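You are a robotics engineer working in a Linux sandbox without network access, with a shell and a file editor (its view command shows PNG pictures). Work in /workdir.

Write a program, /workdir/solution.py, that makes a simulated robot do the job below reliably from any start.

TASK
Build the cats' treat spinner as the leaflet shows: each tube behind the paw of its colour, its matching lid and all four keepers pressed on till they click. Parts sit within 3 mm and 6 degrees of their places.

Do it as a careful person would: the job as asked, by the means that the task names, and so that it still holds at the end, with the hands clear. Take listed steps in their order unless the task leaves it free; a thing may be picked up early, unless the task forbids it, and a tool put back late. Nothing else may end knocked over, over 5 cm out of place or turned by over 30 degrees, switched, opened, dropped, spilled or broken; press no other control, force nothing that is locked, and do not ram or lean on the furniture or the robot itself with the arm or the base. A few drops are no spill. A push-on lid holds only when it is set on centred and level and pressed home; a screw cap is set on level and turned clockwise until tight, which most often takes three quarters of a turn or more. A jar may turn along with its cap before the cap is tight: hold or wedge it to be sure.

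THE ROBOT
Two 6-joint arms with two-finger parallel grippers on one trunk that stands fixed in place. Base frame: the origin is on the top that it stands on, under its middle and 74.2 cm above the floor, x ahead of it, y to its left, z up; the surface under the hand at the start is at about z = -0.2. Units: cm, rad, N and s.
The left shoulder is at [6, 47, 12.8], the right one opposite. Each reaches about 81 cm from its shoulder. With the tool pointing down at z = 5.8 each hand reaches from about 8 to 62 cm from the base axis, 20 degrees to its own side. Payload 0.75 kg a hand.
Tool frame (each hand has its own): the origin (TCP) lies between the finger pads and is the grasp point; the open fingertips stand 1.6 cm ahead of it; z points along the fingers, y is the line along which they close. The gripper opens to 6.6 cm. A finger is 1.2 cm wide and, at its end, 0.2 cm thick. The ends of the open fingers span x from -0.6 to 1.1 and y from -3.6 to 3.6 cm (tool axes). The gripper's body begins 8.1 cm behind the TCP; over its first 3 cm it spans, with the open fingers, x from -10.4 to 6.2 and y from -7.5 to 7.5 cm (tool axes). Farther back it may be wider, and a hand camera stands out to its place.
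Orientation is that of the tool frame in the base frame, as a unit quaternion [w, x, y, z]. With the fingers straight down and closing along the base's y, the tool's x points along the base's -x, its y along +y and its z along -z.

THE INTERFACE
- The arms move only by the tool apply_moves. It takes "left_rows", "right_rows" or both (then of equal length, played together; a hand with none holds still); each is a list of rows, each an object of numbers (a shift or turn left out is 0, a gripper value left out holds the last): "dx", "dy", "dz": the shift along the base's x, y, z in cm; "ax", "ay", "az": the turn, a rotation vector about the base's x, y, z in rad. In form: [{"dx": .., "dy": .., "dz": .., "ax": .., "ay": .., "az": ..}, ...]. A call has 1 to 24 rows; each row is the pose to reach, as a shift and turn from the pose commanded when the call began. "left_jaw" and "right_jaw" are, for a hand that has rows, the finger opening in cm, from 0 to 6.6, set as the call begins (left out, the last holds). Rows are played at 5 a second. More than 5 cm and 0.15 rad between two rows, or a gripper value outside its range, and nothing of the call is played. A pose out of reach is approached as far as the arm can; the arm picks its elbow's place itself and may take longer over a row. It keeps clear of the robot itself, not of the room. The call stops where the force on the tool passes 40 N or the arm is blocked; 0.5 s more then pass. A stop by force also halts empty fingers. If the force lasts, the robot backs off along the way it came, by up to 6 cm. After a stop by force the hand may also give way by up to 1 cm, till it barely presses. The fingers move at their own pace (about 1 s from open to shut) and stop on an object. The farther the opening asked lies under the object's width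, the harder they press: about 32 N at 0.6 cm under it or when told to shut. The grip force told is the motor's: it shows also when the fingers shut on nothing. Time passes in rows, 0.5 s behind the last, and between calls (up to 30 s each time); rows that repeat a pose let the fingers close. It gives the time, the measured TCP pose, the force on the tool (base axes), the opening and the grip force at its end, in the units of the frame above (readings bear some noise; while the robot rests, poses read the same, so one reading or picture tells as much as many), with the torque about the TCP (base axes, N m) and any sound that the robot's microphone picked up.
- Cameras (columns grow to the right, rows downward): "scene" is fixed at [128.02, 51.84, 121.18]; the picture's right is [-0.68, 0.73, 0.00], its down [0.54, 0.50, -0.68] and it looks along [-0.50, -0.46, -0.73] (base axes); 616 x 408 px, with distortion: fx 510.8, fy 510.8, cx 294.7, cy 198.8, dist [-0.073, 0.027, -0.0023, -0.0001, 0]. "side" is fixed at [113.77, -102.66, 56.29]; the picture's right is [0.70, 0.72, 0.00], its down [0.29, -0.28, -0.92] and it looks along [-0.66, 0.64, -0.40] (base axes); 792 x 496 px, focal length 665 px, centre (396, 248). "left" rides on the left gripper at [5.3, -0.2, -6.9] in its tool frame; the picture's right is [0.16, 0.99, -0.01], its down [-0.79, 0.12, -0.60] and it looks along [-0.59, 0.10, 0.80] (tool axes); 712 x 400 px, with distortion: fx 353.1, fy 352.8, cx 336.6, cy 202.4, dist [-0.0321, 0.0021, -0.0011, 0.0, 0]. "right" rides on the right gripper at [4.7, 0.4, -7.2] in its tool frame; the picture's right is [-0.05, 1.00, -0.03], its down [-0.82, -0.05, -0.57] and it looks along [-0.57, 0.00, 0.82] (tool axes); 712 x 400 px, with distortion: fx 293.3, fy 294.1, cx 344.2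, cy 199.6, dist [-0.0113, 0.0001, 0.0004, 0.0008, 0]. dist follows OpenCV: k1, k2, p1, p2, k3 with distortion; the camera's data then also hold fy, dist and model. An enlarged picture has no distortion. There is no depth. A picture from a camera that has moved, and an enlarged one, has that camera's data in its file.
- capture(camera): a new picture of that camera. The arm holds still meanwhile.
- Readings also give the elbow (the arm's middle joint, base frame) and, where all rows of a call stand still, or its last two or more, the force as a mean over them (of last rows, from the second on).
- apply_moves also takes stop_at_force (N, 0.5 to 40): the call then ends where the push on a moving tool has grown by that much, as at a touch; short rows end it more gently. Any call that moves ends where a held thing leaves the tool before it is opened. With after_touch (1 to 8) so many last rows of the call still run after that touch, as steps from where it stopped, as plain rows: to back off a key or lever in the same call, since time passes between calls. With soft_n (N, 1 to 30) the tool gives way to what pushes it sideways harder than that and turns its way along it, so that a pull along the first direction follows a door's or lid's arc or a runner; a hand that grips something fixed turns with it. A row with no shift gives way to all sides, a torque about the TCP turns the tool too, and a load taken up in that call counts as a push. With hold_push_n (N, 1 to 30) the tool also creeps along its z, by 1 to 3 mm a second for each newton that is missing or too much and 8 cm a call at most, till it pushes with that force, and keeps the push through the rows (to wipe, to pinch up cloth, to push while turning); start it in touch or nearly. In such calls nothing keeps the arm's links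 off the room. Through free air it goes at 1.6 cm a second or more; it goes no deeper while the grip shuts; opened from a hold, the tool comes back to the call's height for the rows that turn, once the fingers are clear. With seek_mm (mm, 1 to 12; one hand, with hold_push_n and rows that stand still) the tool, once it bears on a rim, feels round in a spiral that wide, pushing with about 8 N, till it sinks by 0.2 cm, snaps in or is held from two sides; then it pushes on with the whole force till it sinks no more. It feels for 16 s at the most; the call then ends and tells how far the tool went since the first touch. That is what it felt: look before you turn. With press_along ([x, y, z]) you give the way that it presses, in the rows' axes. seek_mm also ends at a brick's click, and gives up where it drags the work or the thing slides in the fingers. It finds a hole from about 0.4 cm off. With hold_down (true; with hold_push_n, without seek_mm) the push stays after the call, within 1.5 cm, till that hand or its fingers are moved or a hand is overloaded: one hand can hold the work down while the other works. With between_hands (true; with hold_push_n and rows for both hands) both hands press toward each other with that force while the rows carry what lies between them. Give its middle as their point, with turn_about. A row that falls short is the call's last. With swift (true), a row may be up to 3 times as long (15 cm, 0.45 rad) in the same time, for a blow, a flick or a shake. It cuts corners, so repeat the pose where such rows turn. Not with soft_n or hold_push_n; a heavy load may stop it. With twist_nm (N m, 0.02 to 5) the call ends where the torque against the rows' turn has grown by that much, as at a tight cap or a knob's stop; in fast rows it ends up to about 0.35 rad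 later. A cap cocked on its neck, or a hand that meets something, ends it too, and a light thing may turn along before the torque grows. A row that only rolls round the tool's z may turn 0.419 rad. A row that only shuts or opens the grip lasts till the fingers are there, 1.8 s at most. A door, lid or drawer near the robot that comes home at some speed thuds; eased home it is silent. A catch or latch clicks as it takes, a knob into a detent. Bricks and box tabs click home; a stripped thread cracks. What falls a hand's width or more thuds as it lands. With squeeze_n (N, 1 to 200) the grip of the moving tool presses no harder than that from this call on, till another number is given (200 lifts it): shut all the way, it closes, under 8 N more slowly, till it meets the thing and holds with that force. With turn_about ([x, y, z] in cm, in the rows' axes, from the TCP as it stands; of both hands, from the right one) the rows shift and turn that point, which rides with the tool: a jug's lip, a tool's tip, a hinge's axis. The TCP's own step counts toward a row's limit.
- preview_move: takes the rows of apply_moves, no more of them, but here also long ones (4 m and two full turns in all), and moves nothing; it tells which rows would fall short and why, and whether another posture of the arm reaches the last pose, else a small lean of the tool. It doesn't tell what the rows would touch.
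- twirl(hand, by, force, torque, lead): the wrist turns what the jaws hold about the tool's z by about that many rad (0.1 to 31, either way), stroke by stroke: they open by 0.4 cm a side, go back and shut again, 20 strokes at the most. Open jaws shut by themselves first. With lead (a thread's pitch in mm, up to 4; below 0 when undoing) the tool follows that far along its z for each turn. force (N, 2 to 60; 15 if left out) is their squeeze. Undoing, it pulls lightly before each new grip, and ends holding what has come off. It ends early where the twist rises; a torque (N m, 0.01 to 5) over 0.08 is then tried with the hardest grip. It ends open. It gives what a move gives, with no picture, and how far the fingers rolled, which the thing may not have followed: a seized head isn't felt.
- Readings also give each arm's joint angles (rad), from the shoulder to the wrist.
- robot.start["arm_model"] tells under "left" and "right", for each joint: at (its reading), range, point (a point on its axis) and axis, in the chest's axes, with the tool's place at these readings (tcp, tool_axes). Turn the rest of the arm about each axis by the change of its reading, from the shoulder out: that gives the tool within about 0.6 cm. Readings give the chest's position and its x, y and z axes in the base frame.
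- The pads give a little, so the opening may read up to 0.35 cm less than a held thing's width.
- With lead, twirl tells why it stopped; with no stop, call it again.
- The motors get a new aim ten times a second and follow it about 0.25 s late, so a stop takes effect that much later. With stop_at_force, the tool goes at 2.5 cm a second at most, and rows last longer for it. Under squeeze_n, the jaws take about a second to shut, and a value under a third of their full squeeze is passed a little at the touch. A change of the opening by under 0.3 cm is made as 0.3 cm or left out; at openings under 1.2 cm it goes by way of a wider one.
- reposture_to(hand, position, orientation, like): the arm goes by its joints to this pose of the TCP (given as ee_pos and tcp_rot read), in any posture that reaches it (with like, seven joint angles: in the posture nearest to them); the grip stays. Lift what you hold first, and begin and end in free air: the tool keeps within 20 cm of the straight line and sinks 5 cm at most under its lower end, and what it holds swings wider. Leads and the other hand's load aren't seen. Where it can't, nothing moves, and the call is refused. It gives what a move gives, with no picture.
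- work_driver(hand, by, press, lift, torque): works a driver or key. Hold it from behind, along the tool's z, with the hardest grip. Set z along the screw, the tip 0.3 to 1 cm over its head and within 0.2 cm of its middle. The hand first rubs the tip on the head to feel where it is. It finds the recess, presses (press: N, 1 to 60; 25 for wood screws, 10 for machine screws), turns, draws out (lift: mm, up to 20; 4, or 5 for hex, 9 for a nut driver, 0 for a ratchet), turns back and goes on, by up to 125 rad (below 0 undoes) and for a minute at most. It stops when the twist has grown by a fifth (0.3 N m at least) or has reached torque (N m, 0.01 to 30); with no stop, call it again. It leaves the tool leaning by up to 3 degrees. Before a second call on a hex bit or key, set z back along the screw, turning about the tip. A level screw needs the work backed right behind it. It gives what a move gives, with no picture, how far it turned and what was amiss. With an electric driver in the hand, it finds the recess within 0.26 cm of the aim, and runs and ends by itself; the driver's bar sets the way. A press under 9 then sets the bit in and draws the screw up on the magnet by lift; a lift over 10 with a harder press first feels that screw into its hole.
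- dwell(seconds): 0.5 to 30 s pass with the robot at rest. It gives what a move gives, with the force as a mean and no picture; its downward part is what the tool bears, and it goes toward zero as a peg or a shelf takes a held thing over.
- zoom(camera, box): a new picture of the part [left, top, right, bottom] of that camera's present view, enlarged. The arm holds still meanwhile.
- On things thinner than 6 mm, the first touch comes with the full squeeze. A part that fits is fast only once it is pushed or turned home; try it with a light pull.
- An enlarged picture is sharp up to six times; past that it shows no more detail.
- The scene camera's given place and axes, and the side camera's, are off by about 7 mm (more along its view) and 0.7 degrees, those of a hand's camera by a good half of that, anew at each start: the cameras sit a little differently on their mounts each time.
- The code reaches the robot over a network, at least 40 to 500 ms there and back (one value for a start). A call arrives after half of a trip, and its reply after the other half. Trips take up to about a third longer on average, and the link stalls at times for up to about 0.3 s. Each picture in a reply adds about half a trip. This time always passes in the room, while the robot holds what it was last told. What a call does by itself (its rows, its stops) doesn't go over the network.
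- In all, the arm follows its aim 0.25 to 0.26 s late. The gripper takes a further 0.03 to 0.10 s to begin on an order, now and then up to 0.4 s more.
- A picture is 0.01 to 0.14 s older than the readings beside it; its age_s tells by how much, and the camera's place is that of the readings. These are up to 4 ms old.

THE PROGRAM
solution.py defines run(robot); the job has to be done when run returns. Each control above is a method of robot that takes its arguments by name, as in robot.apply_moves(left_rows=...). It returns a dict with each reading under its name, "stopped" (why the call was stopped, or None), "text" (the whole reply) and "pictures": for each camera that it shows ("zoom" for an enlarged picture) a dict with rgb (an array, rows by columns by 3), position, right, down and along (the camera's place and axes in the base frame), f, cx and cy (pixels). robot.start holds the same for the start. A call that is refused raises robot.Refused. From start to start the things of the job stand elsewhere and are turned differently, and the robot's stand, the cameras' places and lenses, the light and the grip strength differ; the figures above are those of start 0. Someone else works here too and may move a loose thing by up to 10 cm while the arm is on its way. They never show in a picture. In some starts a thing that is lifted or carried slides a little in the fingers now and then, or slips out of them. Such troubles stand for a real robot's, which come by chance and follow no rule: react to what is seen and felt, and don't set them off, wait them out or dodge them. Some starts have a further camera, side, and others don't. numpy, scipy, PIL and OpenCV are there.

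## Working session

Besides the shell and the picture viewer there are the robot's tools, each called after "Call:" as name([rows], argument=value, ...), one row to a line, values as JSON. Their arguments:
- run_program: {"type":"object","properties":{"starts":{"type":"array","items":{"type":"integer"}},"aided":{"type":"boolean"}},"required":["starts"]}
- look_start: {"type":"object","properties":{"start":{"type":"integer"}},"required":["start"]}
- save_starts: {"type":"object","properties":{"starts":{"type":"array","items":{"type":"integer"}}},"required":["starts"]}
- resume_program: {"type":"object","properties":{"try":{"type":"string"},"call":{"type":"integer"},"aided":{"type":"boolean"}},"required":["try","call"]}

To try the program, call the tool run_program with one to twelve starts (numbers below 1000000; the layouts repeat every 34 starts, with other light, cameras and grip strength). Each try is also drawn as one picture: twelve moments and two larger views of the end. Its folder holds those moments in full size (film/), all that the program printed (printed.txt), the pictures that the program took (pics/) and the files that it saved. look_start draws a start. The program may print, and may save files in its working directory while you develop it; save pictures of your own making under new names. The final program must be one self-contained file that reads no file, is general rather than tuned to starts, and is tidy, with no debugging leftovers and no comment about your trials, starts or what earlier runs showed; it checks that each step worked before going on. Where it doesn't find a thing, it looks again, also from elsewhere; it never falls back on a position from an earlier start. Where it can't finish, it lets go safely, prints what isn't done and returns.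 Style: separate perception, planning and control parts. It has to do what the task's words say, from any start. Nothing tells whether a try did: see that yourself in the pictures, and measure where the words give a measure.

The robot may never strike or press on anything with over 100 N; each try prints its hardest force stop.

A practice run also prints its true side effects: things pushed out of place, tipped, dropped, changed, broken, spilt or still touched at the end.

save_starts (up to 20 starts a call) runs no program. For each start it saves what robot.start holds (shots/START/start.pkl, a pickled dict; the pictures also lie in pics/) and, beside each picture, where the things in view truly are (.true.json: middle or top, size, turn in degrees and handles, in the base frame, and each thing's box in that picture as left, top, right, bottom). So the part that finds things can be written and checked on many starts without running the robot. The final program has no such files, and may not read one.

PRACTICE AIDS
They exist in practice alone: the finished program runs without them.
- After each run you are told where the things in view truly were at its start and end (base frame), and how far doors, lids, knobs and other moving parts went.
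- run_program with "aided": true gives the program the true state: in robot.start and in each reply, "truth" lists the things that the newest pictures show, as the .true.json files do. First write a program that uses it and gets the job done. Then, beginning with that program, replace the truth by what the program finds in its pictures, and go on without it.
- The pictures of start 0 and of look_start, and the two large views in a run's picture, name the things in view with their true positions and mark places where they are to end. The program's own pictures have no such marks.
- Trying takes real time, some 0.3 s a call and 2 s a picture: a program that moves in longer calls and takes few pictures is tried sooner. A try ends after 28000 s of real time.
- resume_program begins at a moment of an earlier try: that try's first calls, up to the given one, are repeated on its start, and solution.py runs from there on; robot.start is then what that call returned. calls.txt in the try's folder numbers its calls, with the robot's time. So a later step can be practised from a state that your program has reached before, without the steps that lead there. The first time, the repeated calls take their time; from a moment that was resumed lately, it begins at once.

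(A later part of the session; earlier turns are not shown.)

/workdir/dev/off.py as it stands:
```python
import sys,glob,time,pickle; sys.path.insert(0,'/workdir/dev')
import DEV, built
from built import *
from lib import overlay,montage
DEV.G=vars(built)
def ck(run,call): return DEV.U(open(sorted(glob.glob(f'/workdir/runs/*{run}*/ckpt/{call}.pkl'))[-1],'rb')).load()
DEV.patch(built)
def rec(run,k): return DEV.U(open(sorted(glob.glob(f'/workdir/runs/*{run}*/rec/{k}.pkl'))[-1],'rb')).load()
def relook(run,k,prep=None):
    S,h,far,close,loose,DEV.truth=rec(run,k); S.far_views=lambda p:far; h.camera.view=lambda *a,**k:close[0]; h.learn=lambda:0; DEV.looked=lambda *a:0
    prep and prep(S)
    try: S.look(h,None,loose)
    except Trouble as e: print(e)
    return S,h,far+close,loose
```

```bash
cd /workdir; ls; cat /tmp/bash_jobs.1000/1f2b1a550d61/rc; ls dev dev/data 2>/dev/null | head -100; sort -n dev/data/p[01].txt data/p[01].txt 2>/dev/null | cut -c1-220 | head -80
```

```text
data
dev
pics
runs
safe_029.py
shots
solution.py
src
start0
view
dev:
DEV.py
__pycache__
armerr.py
armfit.py
build.py
built.py
dims.py
dims2.py
dims3.py
ed.py
exp.py
fake.py
hook.py
kin0.py
lib.py
load.py
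log
mk
mont.py
off.py
plot.py
seg
sum
t_b.py
t_big.py
t_board.py
t_dbg.py
t_dbg2.py
t_mc.py
t_mc2.py
t_parts.py
t_plan.py
t_quant.py
t_survey.py
t_tray.py
truth.py
xcat: /tmp/bash_jobs.1000/1f2b1a550d61/rc: No such file or directory
```

```bash
cd /workdir; ls /tmp/bash_jobs.1000/1f2b1a550d61; ps aux | grep t_plan | head; ls -la data | tail -20; cat dev/t_plan.py
```

```text
pid
stderr
stdout
waiter
agent     6166  0.0  0.0   4320  2624 ?        S    02:10   0:00 grep t_plan
-rw-r--r--  1 agent agent      676 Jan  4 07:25 w21.pkl
-rw-r--r--  1 agent agent      676 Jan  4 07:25 w22.pkl
-rw-r--r--  1 agent agent      676 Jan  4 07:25 w23.pkl
-rw-r--r--  1 agent agent      676 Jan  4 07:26 w24.pkl
-rw-r--r--  1 agent agent      676 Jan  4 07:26 w25.pkl
-rw-r--r--  1 agent agent      676 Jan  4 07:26 w26.pkl
-rw-r--r--  1 agent agent      676 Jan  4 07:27 w27.pkl
-rw-r--r--  1 agent agent      676 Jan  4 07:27 w28.pkl
-rw-r--r--  1 agent agent      676 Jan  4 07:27 w29.pkl
-rw-r--r--  1 agent agent      676 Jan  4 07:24 w3.pkl
-rw-r--r--  1 agent agent      676 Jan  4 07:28 w30.pkl
-rw-r--r--  1 agent agent      676 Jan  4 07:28 w31.pkl
-rw-r--r--  1 agent agent      676 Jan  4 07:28 w32.pkl
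-rw-r--r--  1 agent agent      676 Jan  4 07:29 w33.pkl
-rw-r--r--  1 agent agent      676 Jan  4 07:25 w4.pkl
-rw-r--r--  1 agent agent      676 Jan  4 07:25 w5.pkl
-rw-r--r--  1 agent agent      676 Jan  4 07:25 w6.pkl
-rw-r--r--  1 agent agent      676 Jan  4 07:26 w7.pkl
-rw-r--r--  1 agent agent      676 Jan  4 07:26 w8.pkl
-rw-r--r--  1 agent agent      676 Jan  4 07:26 w9.pkl
from off import *; from fake import Fake; import os
N=DEV.N
def world(n):
    R=Fake(n,True); DEV.quiet=True; S=Scene(R); V=Surveyor(S)
    tb=[t for t in R.truth if t['name']=='spinner board'][0]; s=tb['size'][0]/27
    f=f'../data/v{n}.pkl'
    S.table.local=pose(tb['foot_top_z'][0]*Z)
    S.things=[Body(k,sh,l,S.table,z) for sh,(k,l,z) in zip([tray_shape(True),tray_shape(False),leaflet_shape(),basket_shape()],pickle.load(open(f,'rb')))]
    S.trays=dict(zip(('right','left'),S.things))
    for t in R.truth:
        if t['name'] in N:
            k=N[t['name']]; sh=vars(built)[k+'_shape'](*([COLOURS[len(S.of_kind(k))%3]] if k in('tube','lid') else []))
            S.things.append(Body(k,sh,pose((*t['centre'][:2],0 if k=='board' else s*(TRAY_FLOOR+RESTS[k][0][2,3]+.1*(k=='keeper'))),turn(Z*t['yaw']*DEG)),S.table,s))
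    S.board=S.of_kind('board')[0]
    return S
class Sim:
    """skills that only plan their routes and teleport"""
    def __init__(s,S,P): s.S,s.P,s.out=S,P,[]; s.drives={k:type('D',(),dict(hand=h,side=k,clicked=False))() for k,h in S.hands.items()}; s.park()
    def put(s,h,j):
        h.joints=j; h.tool.local=tool_pose(h.side,j)
        for k,l in h.links.items(): l.local=link_poses(h.side,j)[k]
    def park(s,but=None):
        for k,h in s.S.hands.items():
            if h is not but:
                if but and length(h.joints-PARKED[k])>.2: s.P.route(h,PARKED[k],6.6)
                s.put(h,PARKED[k])
    def go(s,h,tool,w): s.park(h); j=h.errors.postures(tool); s.P.route(h,j,w); s.put(h,j)
    def slide_board(s,T): s.out.append('B'+T.side[0]+str((difference(s.S.board.world,T.goal)[[0,1,5]]*[1,1,57.3]).round(0).astype(int).tolist()).replace(' ','')); s.S.board.attach(s.S.table,T.goal)
    def pick(s,T):
        h=s.S.hands[T.side]; p=T.part; tool=p.world@T.grasp; s.go(h,tool@pose(-5*Z),6.6); h.tool.local=tool; p.attach(h.grip,p.world); h.held=p; h.width=T.width
        s.put(h,h.errors.postures(shifted(tool,LIFTS[p.kind]*Z))); t=np.arccos(-tool[2,2])/DEG
        if p.kind in BEARABLE or T.cost>1.8 or t>45: s.out.append(f"{p.kind[0]}{T.side[0].upper()}"+(f'{t:.0f}' if t>40 else '')+('' if T.final else '>')+(f':{T.cost:.0f}' if T.cost>3.3-1.5*T.final else ''))
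    def insert(s,d,goal): h=d.hand; s.tool=goal.world@inverse(h.held.world)@h.tool.world; s.go(h,shifted(s.tool,LIFTS[h.held.kind]*Z),h.width); h.tool.local=s.tool; d.clicked=True
    def release(s,d,parent): h=d.hand; h.held.attach(parent,h.held.world); h.held=None; s.put(h,h.errors.postures(s.tool@pose(-5*Z)))
    def set_down(s,d,goal): s.insert(d,goal); s.release(d,s.S.table)
def simulate(S,n):
    J=Job.__new__(Job); P=Planner(S); K=Sim(S,P); t0=time.time(); seats=leaflet_seats(S.board,COLOURS)
    vars(J).update(scene=S,planner=P,skills=K,searcher=Searcher(S),seats=seats,errands=[x for x in seats if x.kind in BEARABLE],board_origin=S.board.world,slides_left=3,fumbles=0,unfound=0,setbacks=0)
    while seat:=J.next_seat():
        seat.steps+=1
        try: J.advance(seat); P.doubt=0
        except Trouble as e:
            K.out.append('!!'+seat.kind[0]+('way' if 'way' in str(e) else 'plan')); P.doubt+=1; J.fumbles+=1
            if P.doubt>2: break
    print(n,' '.join(K.out),'' if all(x.done for x in seats) else 'FAILED',f'{time.time()-t0:.0f}s',flush=True)
if __name__=='__main__':
  for n in map(int,sys.argv[1:]): simulate(world(n),n)
```

```bash
cd /workdir/src; wc -l *; cat 00_head* 10_geometry* 15_kin* 20_shapes*
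```

```text
    16 00_head.py
   275 10_geometry.py
    81 15_kinematics.py
   198 20_shapes.py
   294 30_vision.py
   179 35_robot_model.py
   500 40_scene.py
   592 50_planning.py
   145 60_drive.py
   287 70_skills.py
   228 80_job.py
  2795 total
"""Builds the cats' treat spinner in the leaflet's order: uprights, tubes, keepers, lids.

Perception fits edge models of the parts to the pictures of all cameras. Planning picks
a hand, a grasp and a free way for each part. Control guides the part by sight until it
is over its seat, then feels it in and presses it home. Units are cm, rad, N and s.
"""
import contextlib
import copy
import itertools
from dataclasses import dataclass, replace

import cv2
import numpy as np
from scipy.ndimage import gaussian_filter1d
from scipy.spatial import ConvexHull
from scipy.spatial.transform import Rotation
# ======================================================================================
# Geometry
# ======================================================================================

X, Y, Z = np.eye(3)
DEG = np.pi / 180


def unit(vectors):
    return vectors / np.maximum(np.linalg.norm(vectors, axis=-1, keepdims=True), 1e-9)


def length(vectors):
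    return np.linalg.norm(vectors, axis=-1)


def dots(a, b):
    return np.sum(a * b, axis=-1)


def wrap(angle, period=2 * np.pi):
    return (angle + period / 2) % period - period / 2


def ramp(value, zero, one):
    return np.clip((value - zero) / (one - zero), 0, 1)


def turn(vector):
    return cv2.Rodrigues(np.asarray(vector, float))[0]


def turn_vector(matrix):
    return Rotation.from_matrix(matrix).as_rotvec()


def pose(place=(0, 0, 0), axes=None):
    result = np.eye(4)
    result[:3, 3] = place
    if axes is not None:
        result[:3, :3] = axes
    return result


def inverse(frame):
    return pose(-frame[:3, :3].T @ frame[:3, 3], frame[:3, :3].T)


def shifted(frame, shift):
    return pose(frame[:3, 3] + shift, frame[:3, :3])


def carry(frame, points):
    return np.asarray(points) @ frame[:3, :3].T + frame[:3, 3]


def from_twist(twist):
    return pose(twist[:3], turn(twist[3:6]))


def to_twist(frame):
    return np.r_[frame[:3, 3], turn_vector(frame[:3, :3])]


def difference(start, end):
    """The shift and turn, in base axes, that lead from one pose to another."""
    return np.r_[end[:3, 3] - start[:3, 3], turn_vector(end[:3, :3] @ start[:3, :3].T)]


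def moved(frame, step):
    return pose(frame[:3, 3] + step[:3], turn(step[3:]) @ frame[:3, :3])


def heading(vector):
    return np.arctan2(vector[1], vector[0])


def lean(frame):
    return np.arccos(np.clip(frame[2, 2], -1, 1))


class Shape:
    """A rigid thing as convex solids and as short pieces of the edges that show on it.

    A piece of edge has a point, a direction, the normals of the two faces that meet in
    it, the radius with which it is rounded, its length, a weight and the thing's tone.
    """

    def __init__(self, tone, step):
        self.tone, self.step = tone, step
        self.pieces, self.solids, self.skin = [], [], []

    def piece(self, point, along, faces, size, radius=0.0, weight=1.0, tone=None):
        tone = TONES.index(tone or self.tone)
        self.pieces.append(np.r_[point, along, faces[0], faces[1], radius, size, weight, tone])

    def line(self, start, end, faces, step=None, **style):
        start, span = np.array(start, float), np.subtract(end, start)
        count = max(1, round(length(span) / (step or self.step)))
        for share in (np.arange(count) + 0.5) / count:
            self.piece(start + share * span, unit(span), faces, length(span) / count, **style)

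    def ring(self, centre, axis, radius, hole=False, arc=(0, 2 * np.pi), **style):
        """The rim of a disc or of a hole that faces along the axis."""
        first = X if abs(axis[0]) < 0.5 else Y
        second = np.cross(np.abs(axis), first)
        span = arc[1] - arc[0]
        count = max(round(span * radius / self.step), round(span * 1.6))
        for angle in arc[0] + span * (np.arange(count) + 0.5) / count:
            out = np.cos(angle) * first + np.sin(angle) * second
            self.piece(centre + radius * out, np.cross(axis, out), (axis, -out if hole else out),
                       span * radius / count, **style)

    def outline(self, centre, size, corner=0.0, kind="rim", up=Z, **style):
        """A level rectangle with round corners: a rim, the rim of a hole or a print."""
        centre, half = np.array(centre, float), np.r_[size, 0] / 2
        for out in (X, Y, -X, -Y):
            along = np.cross(Z, out)
            reach = along * (abs(along @ half) - corner)
            side = {"rim": out, "hole": -out, "print": 0.01 * out - up}[kind]
            self.line(centre + out * half - reach, centre + out * half + reach, (up, side), **style)
            if corner and kind == "rim" and "radius" not in style:
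                arc = (heading(out), heading(out) + np.pi / 2)
                self.ring(centre + (out + along) * (half - corner), up, corner, arc=arc, **style)

    def block(self, centre, size, axes=np.eye(3)):
        """A solid box without edges."""
        normals = np.r_[axes.T, -axes.T]
        self.solids.append(np.c_[normals, normals @ centre + np.tile(size, 2) / 2])
        grid = [np.linspace(-side / 2, side / 2, 2 + int(side / (3 * self.step))) for side in size]
        self.skin.extend(centre + axes @ point for point in itertools.product(*grid))

    def hull(self, corners):
        """A convex solid without edges."""
        hull = ConvexHull(corners)
        self.solids.append(np.unique(hull.equations.round(6), axis=0) * (1, 1, 1, -1))
        self.skin.extend(np.array(corners, float))

    def box(self, centre, size, radius=0.0, **style):
        self.block(centre, np.array(size) - 0.6 * radius)
        half = np.array(size) / 2 - radius
        for along, first, second in ((X, Y, Z), (Y, Z, X), (Z, X, Y)):
            for a, b in itertools.product((first, -first), (second, -second)):
                middle = centre + (a + b) * half
                self.line(middle - along * half, middle + along * half, (a, b),
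                          radius=radius, **style)

    def cylinder(self, start, end, radius, rims=(True, True), **style):
        start, end = np.array(start, float), np.array(end, float)
        axis = unit(end - start)
        first = X if abs(axis[0]) < 0.5 else Y
        round_about = np.array([turn(axis * k * np.pi / 6) @ first for k in range(12)])
        for k in range(0, 12, 3):
            self.line(start, end, (round_about[k], round_about[k - 3]), radius=radius, **style)
        for shown, centre, out in zip(rims, (start, end), (-axis, axis)):
            if shown:
                self.ring(centre, out, radius, **style)
        walls = np.c_[round_about, round_about @ start + 0.975 * radius]
        self.solids.append(np.r_[walls, [np.r_[axis, axis @ end], np.r_[-axis, -axis @ start]]])
        for centre in np.linspace(start, end, 2 + int(length(end - start) / 2)):
            self.skin.extend(centre + radius * round_about[::1 if radius > 1 else 3])

    def finish(self):
        self.pieces = np.array(self.pieces).reshape(-1, 16)
        self.first_planes = np.cumsum([0] + [len(solid) for solid in self.solids[:-1]])
        self.planes = np.vstack(self.solids)
        self.skin = np.array(self.skin)
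        self.low, self.high = self.skin.min(axis=0), self.skin.max(axis=0)
        return self

    def distance(self, points):
        """A lower bound on how far the points lie outside the thing."""
        gaps = points @ self.planes[:, :3].T - self.planes[:, 3]
        return np.maximum.reduceat(gaps, self.first_planes, axis=-1).min(axis=-1)

    def hides(self, points, eye, margin):
        """Which of the points the thing, grown by the margin, hides from the eye."""
        gaps = self.planes[:, 3] + margin - points @ self.planes[:, :3].T
        rates = (eye - points) @ self.planes[:, :3].T
        shares = gaps / np.where(np.abs(rates) < 1e-9, 1e-9, rates)
        enter = np.maximum.reduceat(np.where(rates < 0, shares, 0), self.first_planes, axis=1)
        leave = np.minimum.reduceat(np.where(rates < 0, 1, shares), self.first_planes, axis=1)
        return np.any(np.maximum(enter, 0) < np.minimum(leave, 1), axis=1)


class Frame:
    """A pose within a parent frame, with what is believed of it ahead of the next look.

    The belief is a mean and a covariance over shift, turn (own axes) and relative size.
    """

    def __init__(self, local=None, parent=None):
        self.parent, self.size = parent, 1.0
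        self.believe(np.eye(4) if local is None else local, 0, 0)

    def believe(self, local, shift, twist, size=0.0):
        """Sets the pose; the spreads of its shift and turn are given in the parent's axes."""
        self.local, self.mean, self.mean_size = local.copy(), local.copy(), self.size
        self.cov = np.zeros((7, 7))
        for first, spread in ((0, shift), (3, twist)):
            root = local[:3, :3].T * spread
            self.cov[first:first + 3, first:first + 3] = root @ root.T
        self.cov[6, 6] = size ** 2
        self.cov += 1e-12 * np.eye(7)
        self.fitted_cov = self.cov.copy()

    def attach(self, parent, world):
        self.parent = parent
        self.believe(inverse(parent.world) @ world, 0, 0)

    def nudge(self, step):
        self.local = self.local @ from_twist(step)
        self.size *= np.exp(step[6])

    def offset(self):
        return np.r_[to_twist(inverse(self.mean) @ self.local), np.log(self.size / self.mean_size)]

    def lineage(self):
        return [self] + (self.parent.lineage() if self.parent else [])

    @property
    def world(self):
        return self.parent.world @ self.local if self.parent else self.local

    @property
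    def place(self):
        return self.world[:3, 3]


class Body(Frame):
    """A frame with a shape.

    Its margin is how much it is grown where it hides others. Its gauge, if it has one, is
    the body whose size it shares.
    """

    def __init__(self, kind, shape, local=None, parent=None, size=1.0, margin=-0.04, gauge=None):
        self.gauge = gauge
        super().__init__(local, parent)
        self.kind, self.shape, self.margin = kind, shape, margin
        self.size = self.mean_size = size

    @property
    def size(self):
        return (self.gauge or self).own_size

    @size.setter
    def size(self, size):
        self.own_size = size

    @property
    def centre(self):
        return carry(self.world, self.size * (self.shape.low + self.shape.high) / 2)

    def twin(self, local):
        return Body(self.kind, self.shape, local, self.parent, self.size, gauge=self.gauge)

    def resting(self, rest, spot, step):
        """Poses in which the body lies in this way on a spot, turned in steps of degrees."""
        local = pose(self.size * rest[:3, 3], rest[:3, :3])
        local[:2, 3] -= carry(local, self.size * (self.shape.low + self.shape.high) / 2)[:2]
        span = 360 / SYMMETRY[self.kind] if abs(rest[2, 2]) > 0.99 else 360
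        return [pose(spot, turn(Z * angle * DEG)) @ local for angle in np.arange(0, span, step)]

    def skin(self):
        return carry(self.world, self.size * self.shape.skin)

    def own(self, points):
        return carry(inverse(self.world), points) / self.size

    def distance(self, points):
        return self.size * self.shape.distance(self.own(points))

    def hides(self, points, eye):
        return self.shape.hides(self.own(points), self.own(eye), self.margin)
# ======================================================================================
# Kinematics
# ======================================================================================

SHOULDERS = {"left": np.array([6, 47, 12.81]), "right": np.array([6, -47, 12.81])}
WORK_CENTRE = 50 * X
READING_SIGNS = {"left": np.array([-1, 1, 1, -1, 1, -1]), "right": np.ones(6)}
LINKS = ((Z, 0 * Z), (Y, 5.955 * X + 30 * Z), (Y, 30 * Z), (Z, 0 * Z), (Y, 0 * Z), (Z, 19.977 * Z))
LEVERS = np.array([55, 55, 40, 20, 22, 12])
JOINT_RANGES = np.array([[-3.0, -1.75, 0.45, -3.0, 0.2, -3.0], [3.0, 1.21, 2.62, 3.0, 2.15, 3.0]])


def turns(axis, angles):
    cross, angles = np.cross(np.eye(3), axis), np.asarray(angles)[..., None, None]
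    return np.eye(3) + np.sin(angles) * cross + (1 - np.cos(angles)) * (cross @ cross)


def link_poses(side, joints):
    """The pose of each link's far end, for one set of joint angles or for many."""
    frame, frames = pose(SHOULDERS[side]), []
    for (axis, span), angles in zip(LINKS, np.moveaxis(joints, -1, 0)):
        link = np.tile(np.eye(4), np.shape(angles) + (1, 1))
        link[..., :3, :3] = turns(axis, angles)
        frame = frame @ link @ pose(span)
        frames.append(frame)
    return frames


def tool_pose(side, joints):
    return link_poses(side, joints)[-1]


def joint_rates(side, joints, point):
    """How a point of the hand shifts, and how the hand turns, with each joint."""
    frames = link_poses(side, joints)
    axes = np.array([frame[:3, :3] @ axis for frame, (axis, _) in zip(frames, LINKS)])
    pivots = np.array([carry(frame, -span) for frame, (_, span) in zip(frames, LINKS)])
    return np.c_[np.cross(axes, point - pivots), axes].T


def solve_joints(side, tools):
    """Joint angles for tool poses, with the elbow up; a pose too far off stretches the arm."""
    upper, fore, hand = (length(LINKS[k][1]) for k in (1, 2, 5))
    crook = np.arctan2(LINKS[1][1][0], LINKS[1][1][2])
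    x, y, z = np.moveaxis(tools[..., :3, 3] - hand * tools[..., :3, 2] - SHOULDERS[side], -1, 0)
    cosine = (x * x + y * y + z * z - upper ** 2 - fore ** 2) / (2 * upper * fore)
    bend, waist = np.arccos(np.clip(cosine, -1, 1)), np.arctan2(y, x)
    pitch = (np.arctan2(np.hypot(x, y), z)
             - np.arctan2(fore * np.sin(bend), upper + fore * np.cos(bend)))
    wrist = turns(Y, -pitch - bend) @ turns(Z, -waist) @ tools[..., :3, :3]
    return np.stack([waist, pitch - crook, bend + crook,
                     np.arctan2(wrist[..., 1, 2], wrist[..., 0, 2]),
                     np.arccos(np.clip(wrist[..., 2, 2], -1, 1)),
                     np.arctan2(wrist[..., 2, 1], -wrist[..., 2, 0])], axis=-1)


def joint_room(joints):
    """How far the joint that is nearest to an end of its range still is from it."""
    return np.minimum(joints - JOINT_RANGES[0], JOINT_RANGES[1] - joints).min(axis=-1)


def within_range(joints, room=0.0):
    return np.clip(joints, JOINT_RANGES[0] + room, JOINT_RANGES[1] - room)


def nearest_joints(side, tool):
    """Joints within range for a tool pose; if need be, the tool leans to get to its place."""
    joints, weights = solve_joints(side, tool), np.repeat((1, 6), 3)
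    free = joints == within_range(joints)
    for _ in range(0 if free.all() else 5):
        joints = within_range(joints)
        here = tool_pose(side, joints)
        rates = weights[:, None] * joint_rates(side, joints, here[:3, 3]) * free
        miss = weights * difference(here, tool)
        joints = joints + np.linalg.solve(rates.T @ rates + np.eye(6), rates.T @ miss)
    return within_range(joints)


def tilted_tool(place, azimuth, tilt):
    """A tool pose whose fingers point down and, by the tilt, toward the azimuth."""
    return pose(place, turns(Z, azimuth) @ turns(Y, np.pi - tilt))
# ======================================================================================
# The things: their shapes at size 1 (the kit's true size is measured on the board)
# ======================================================================================

COLOURS = ("teal", "orange", "yellow")
WARM = COLOURS[1:]
TONES = ("any", "dim", "dark", "pale", "wood") + COLOURS
HUES = {  # the range of the hue in degrees, as it is in the shade, and the least saturation
    "wood": (-4, 44, 0.22), "teal": (115, 210, 0.25), **dict.fromkeys(WARM, (0, 66, 0.3))}

BOARD_SIZE, BOARD_TOP, SOCKET_FLOOR, PITCH, PAW_ROW = (27.0, 13.0), 2.6, 0.86, 7.0, -4.28
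UPRIGHT_SIZE, SLOT_WIDTH, SLOT_DEPTH = (1.4, 3.6, 13.0), 0.95, 2.8
TUBE_RADIUS, TUBE_HEIGHT, AXLE_HEIGHT, PIN_RADIUS = 1.85, 10.0, 6.6, 0.4
CAP_SIZE, TONGUE_SIZE = (2.0, 4.2, 1.3), (1.2, 0.84, 1.6)
LID_RADIUS, LID_HEIGHT, LID_DEPTH = 2.23, 1.3, 0.95
TRAY_SIDE, TRAY_FLOOR = 29.0, 0.53
HOLDERS = {kind: [(x, y) for y in (-9.6, -3.2, 3.2, 9.6)]
           for kind, x in (("upright", -5.55), ("keeper", 5.97))}


def board_shape():
    shape = Shape("wood", 0.6)
    for cut in ((0, 2, 0), (2, 0, 0), (0.8, 0.8, 0)):
        shape.block(Z * BOARD_TOP / 2, np.r_[BOARD_SIZE, BOARD_TOP] - cut)
    shape.outline(Z * BOARD_TOP, BOARD_SIZE, 1.3)
    for k in range(4):
        shape.outline(((k - 1.5) * PITCH, 0, BOARD_TOP), (1.5, 3.67), kind="hole", step=0.45)
    for k in range(3):
        shape.outline(((k - 1) * PITCH, PAW_ROW, BOARD_TOP + 0.02), (3.46, 3.46), 0.4,
                      kind="print", tone="pale")
    return shape.finish()


def upright_shape():
    """The origin is under the foot; x runs through the slot."""
    shape = Shape("wood", 0.45)
    thick, wide, high = UPRIGHT_SIZE
    floor, bevel, prong = high - SLOT_DEPTH, 0.18, (wide - SLOT_WIDTH) / 2
    shape.block(Z * floor / 2, (thick, wide, floor))
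    shape.outline((0, 0, 0), (thick, wide), up=-Z)
    for face in (X, -X):
        bottom = face * thick / 2 + Z * floor
        shape.line(bottom - Y * SLOT_WIDTH / 2, bottom + Y * SLOT_WIDTH / 2, (face, Z), step=0.3)
    for end in (Y, -Y):
        shape.block(end * (wide - prong) / 2 + Z * (floor + SLOT_DEPTH / 2 - 0.05),
                    (thick, prong, SLOT_DEPTH - 0.1))
        outer, inner = end * wide / 2 + Z * high, end * (SLOT_WIDTH / 2 + bevel) + Z * high
        shape.line(outer - X * thick / 2, outer + X * thick / 2, (end, Z), step=0.3)
        shape.line(inner - X * thick / 2, inner + X * thick / 2, (Z, unit(Z - end)), weight=0.5)
        for face in (X, -X):
            corner = face * (thick / 2 - 0.05) + end * (wide / 2 - 0.05)
            shape.line(corner, corner + Z * high, (face, end), radius=0.05)
            cheek = face * thick / 2 + end * SLOT_WIDTH / 2
            shape.line(cheek + Z * floor, cheek + Z * (high - bevel), (face, -end))
            shape.line(inner + face * thick / 2, outer + face * thick / 2, (face, Z), step=0.3)
    return shape.finish()


def tube_shape(colour):
    """The origin is in the middle of the axle, which runs along x."""
    shape = Shape(colour, 0.45)
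    mouth = Z * (TUBE_HEIGHT - AXLE_HEIGHT)
    shape.cylinder(-Z * AXLE_HEIGHT, mouth, TUBE_RADIUS, (False, False))
    shape.ring(-Z * (AXLE_HEIGHT - 0.03), -Z, TUBE_RADIUS - 0.02)
    shape.ring(mouth, Z, TUBE_RADIUS + 0.05)
    shape.ring(mouth, Z, 1.55, hole=True)
    shape.step = 0.28
    for out in (X, -X):
        shape.cylinder(out * TUBE_RADIUS, out * 2.65, 0.7, (False, True))
        shape.cylinder(out * 2.65, out * 3.45, PIN_RADIUS, (False, True), tone="any")
    return shape.finish()


def keeper_shape():
    """The origin is where the tongue leaves the cap; y runs along the cap."""
    shape = Shape("dark", 0.3)
    shape.box(Z * CAP_SIZE[2] / 2, CAP_SIZE, 0.32)
    shape.box(-Z * (TONGUE_SIZE[2] / 2 - 0.15), np.add(TONGUE_SIZE, 0.3 * Z), 0.2)
    return shape.finish()


def lid_shape(colour):
    """The origin is in the middle of the open underside."""
    shape = Shape(colour, 0.4)
    shape.cylinder((0, 0, 0), Z * (LID_HEIGHT - 0.08), LID_RADIUS, (False, False))
    shape.ring(Z * 0.02, -Z, LID_RADIUS - 0.05)
    shape.ring(Z * (LID_HEIGHT - 0.02), Z, LID_RADIUS - 0.05)
    shape.ring(Z * LID_HEIGHT, Z, 0.63, hole=True)
    shape.ring(Z * 0, -Z, 1.98, hole=True)
    return shape.finish()


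def tray_shape(holders):
    shape, side = Shape("wood", 1.2), TRAY_SIDE
    shape.block(Z * (TRAY_FLOOR - 0.1) / 2, (side - 0.3, side - 0.3, TRAY_FLOOR - 0.1))
    for out in (X, Y, -X, -Y):
        along = np.cross(Z, out)
        crest, half = out * (side / 2 - 0.28) + Z * 1.2, along * (side / 2 - 1)
        shape.block(out * (side / 2 - 0.28) + Z * 0.7, np.abs(0.4 * out + side * along) + Z * 1.4)
        for face in (out, -out):
            shape.line(crest - half, crest + half, (Z, face), radius=0.28, weight=0.25)
    if holders:
        for kind, size in (("upright", (4.6, 2.4, 1.8)), ("keeper", (1.9, 2.2, 1.6))):
            for x, y in HOLDERS[kind]:
                shape.box(np.array([x, y, 0.5 + size[2] / 2]), size, 0.1, weight=0.25)
    return shape.finish()


def leaflet_shape():
    """The origin is under the middle of the front edge; the leaflet faces along x."""
    shape = Shape("pale", 2.0)
    rise = np.array([-12.6, 0, 25.2])
    up, front = unit(rise), unit(np.cross(Y, rise))
    shape.hull([corner + 20 * out for corner in (0 * X, rise, -18.4 * X) for out in (Y, -Y)])
    shape.line(rise - 20 * Y, rise + 20 * Y, (front, 0.01 * up - front))
    shape.line(0.2 * Z - 20 * Y, 0.2 * Z + 20 * Y, (front, -0.01 * up - front))
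    for out in (Y, -Y):
        shape.line(20 * out, 20 * out + rise, (front, 0.01 * out - front))
    return shape.finish()


def basket_shape():
    shape, size = Shape("pale", 2.0), (29.5, 22.5)
    shape.block(Z * 4.6, np.r_[size, 9.2] - 0.1)
    shape.outline(Z * 9.2, size, 2.5, kind="print")
    shape.outline(Z * 0.3, size, 2.5, up=-Z, radius=0.0, weight=0.5)
    return shape.finish()


FINGER_TIP, WIDEST = 1.6, 6.6
PAD = 1.0 * Z


def finger_shape(side):
    """In tool axes, with the origin moved along y to the fingertip's inner face."""
    shape = Shape("dim", 0.25)
    mirror = np.array([1, side, 1])
    sections = (  # z, then x near the camera, x away from it and y of the inner and outer face
        (FINGER_TIP, (0.5, -0.5, 0.0), (0.5, -0.5, 0.15)),
        (-3.4, (2.05, -2.33, 0.5), (1.52, -2.0, 2.35)),
        (-4.9, (2.85, -2.85, 0.65), (2.75, -2.8, 2.8)),
        (-6.1, (2.8, -2.85, 0.75), (2.8, -2.85, 2.85)),
        (-7.6, (2.1, -2.1, 0.75), (2.1, -2.1, 2.85)))
    loops = [np.array([(face[k], face[2], z) for k in (0, 1) for face in faces]) * mirror
             for z, *faces in sections]
    for front, back in zip(loops, loops[1:]):
        shape.hull(np.r_[front, back])
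    between = np.linspace(loops[0], loops[1], 7)
    shape.skin.extend(between[1:-1].reshape(-1, 3))
    near_in, near_out, far_in, _ = loops[0]
    shape.line(near_out, between[4, 1], (unit(X + 0.3 * Z), unit(side * Y + 0.45 * Z)))
    shape.line(far_in, between[5, 2], (unit(0.3 * Z - X), -side * Y))
    shape.line(far_in, near_in, (Z, -side * Y), step=0.15)
    shape.line(near_in, near_out, (Z, X), step=0.1)
    return shape.finish()


def palm_shape(lens):
    """The rail, the housings, the wrist and the hand camera behind its lens, in tool axes."""
    shape = Shape("dark", 0.55)
    for centre, size in (((0, 0, -9.1), (4.4, 15, 3)), ((-0.6, 0, -12.2), (6, 5.4, 4)),
                         ((-7, 0, -12), (7, 5.4, 4.4)), ((0, 0, -18), (5.4, 5.6, 8))):
        shape.block(np.array(centre, float), size)
    shape.block(carry(lens, -1.45 * Z), (1.7, 1.7, 1.7), lens[:3, :3])
    return shape.finish()


def link_shape(root, end):
    """A link as a wedge between two sections, each given as least x, most x, half width and z."""
    shape = Shape("dark", 1.2)
    loops = [[(x, y * half, z) for x in (low, (low + high) / 2, high) for y in (-1, 0, 1)]
             for low, high, half, z in (root, end)]
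    shape.hull(np.vstack(loops))
    shape.skin.extend(np.linspace(*loops, 11)[1:-1].reshape(-1, 3))
    return shape.finish()


TRUNK = Body("trunk", link_shape((-10, 10, 12, 0), (-10, 10, 12, 70)))
LINK_SHAPES = {1: link_shape((-8, -4, 4.5, -32), (-7.5, 2.2, 5, 2.3)),
               2: link_shape((-2, 2, 4.8, -32), (-2.3, 2.3, 3, 2))}


def rest(height, axis=X, angle=0):
    return pose(height * Z, turn(axis * angle * DEG))


RESTS = {  # how parts can lie on a floor: as in the spinner, on their sides, and otherwise
    "upright": [rest(0), rest(0.7, Y, 90), rest(1.8, X, 90)],
    "tube": [rest(AXLE_HEIGHT), rest(TUBE_RADIUS, X, 90), rest(TUBE_HEIGHT - AXLE_HEIGHT, X, 180)],
    "keeper": [rest(TONGUE_SIZE[2]), rest(1.0, Y, 90), rest(1.3, X, 180), rest(1.35, X, 45),
               rest(2.1, X, 90)],
    "lid": [rest(0), rest(LID_RADIUS, X, 90), rest(LID_HEIGHT, X, 180)]}
PRESSED = ("keeper", "lid")
SYMMETRY = {"board": 1, "upright": 2, "tube": 2, "keeper": 2, "lid": 24}
KIT = {  # kind, shape and number of the parts that are laid out on each side of the board
    "right": [("upright", upright_shape(), 4), ("keeper", keeper_shape(), 4)],
    "left": [(kind, shape(colour), 1) for kind, shape in (("tube", tube_shape), ("lid", lid_shape))
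             for colour in COLOURS]}
```

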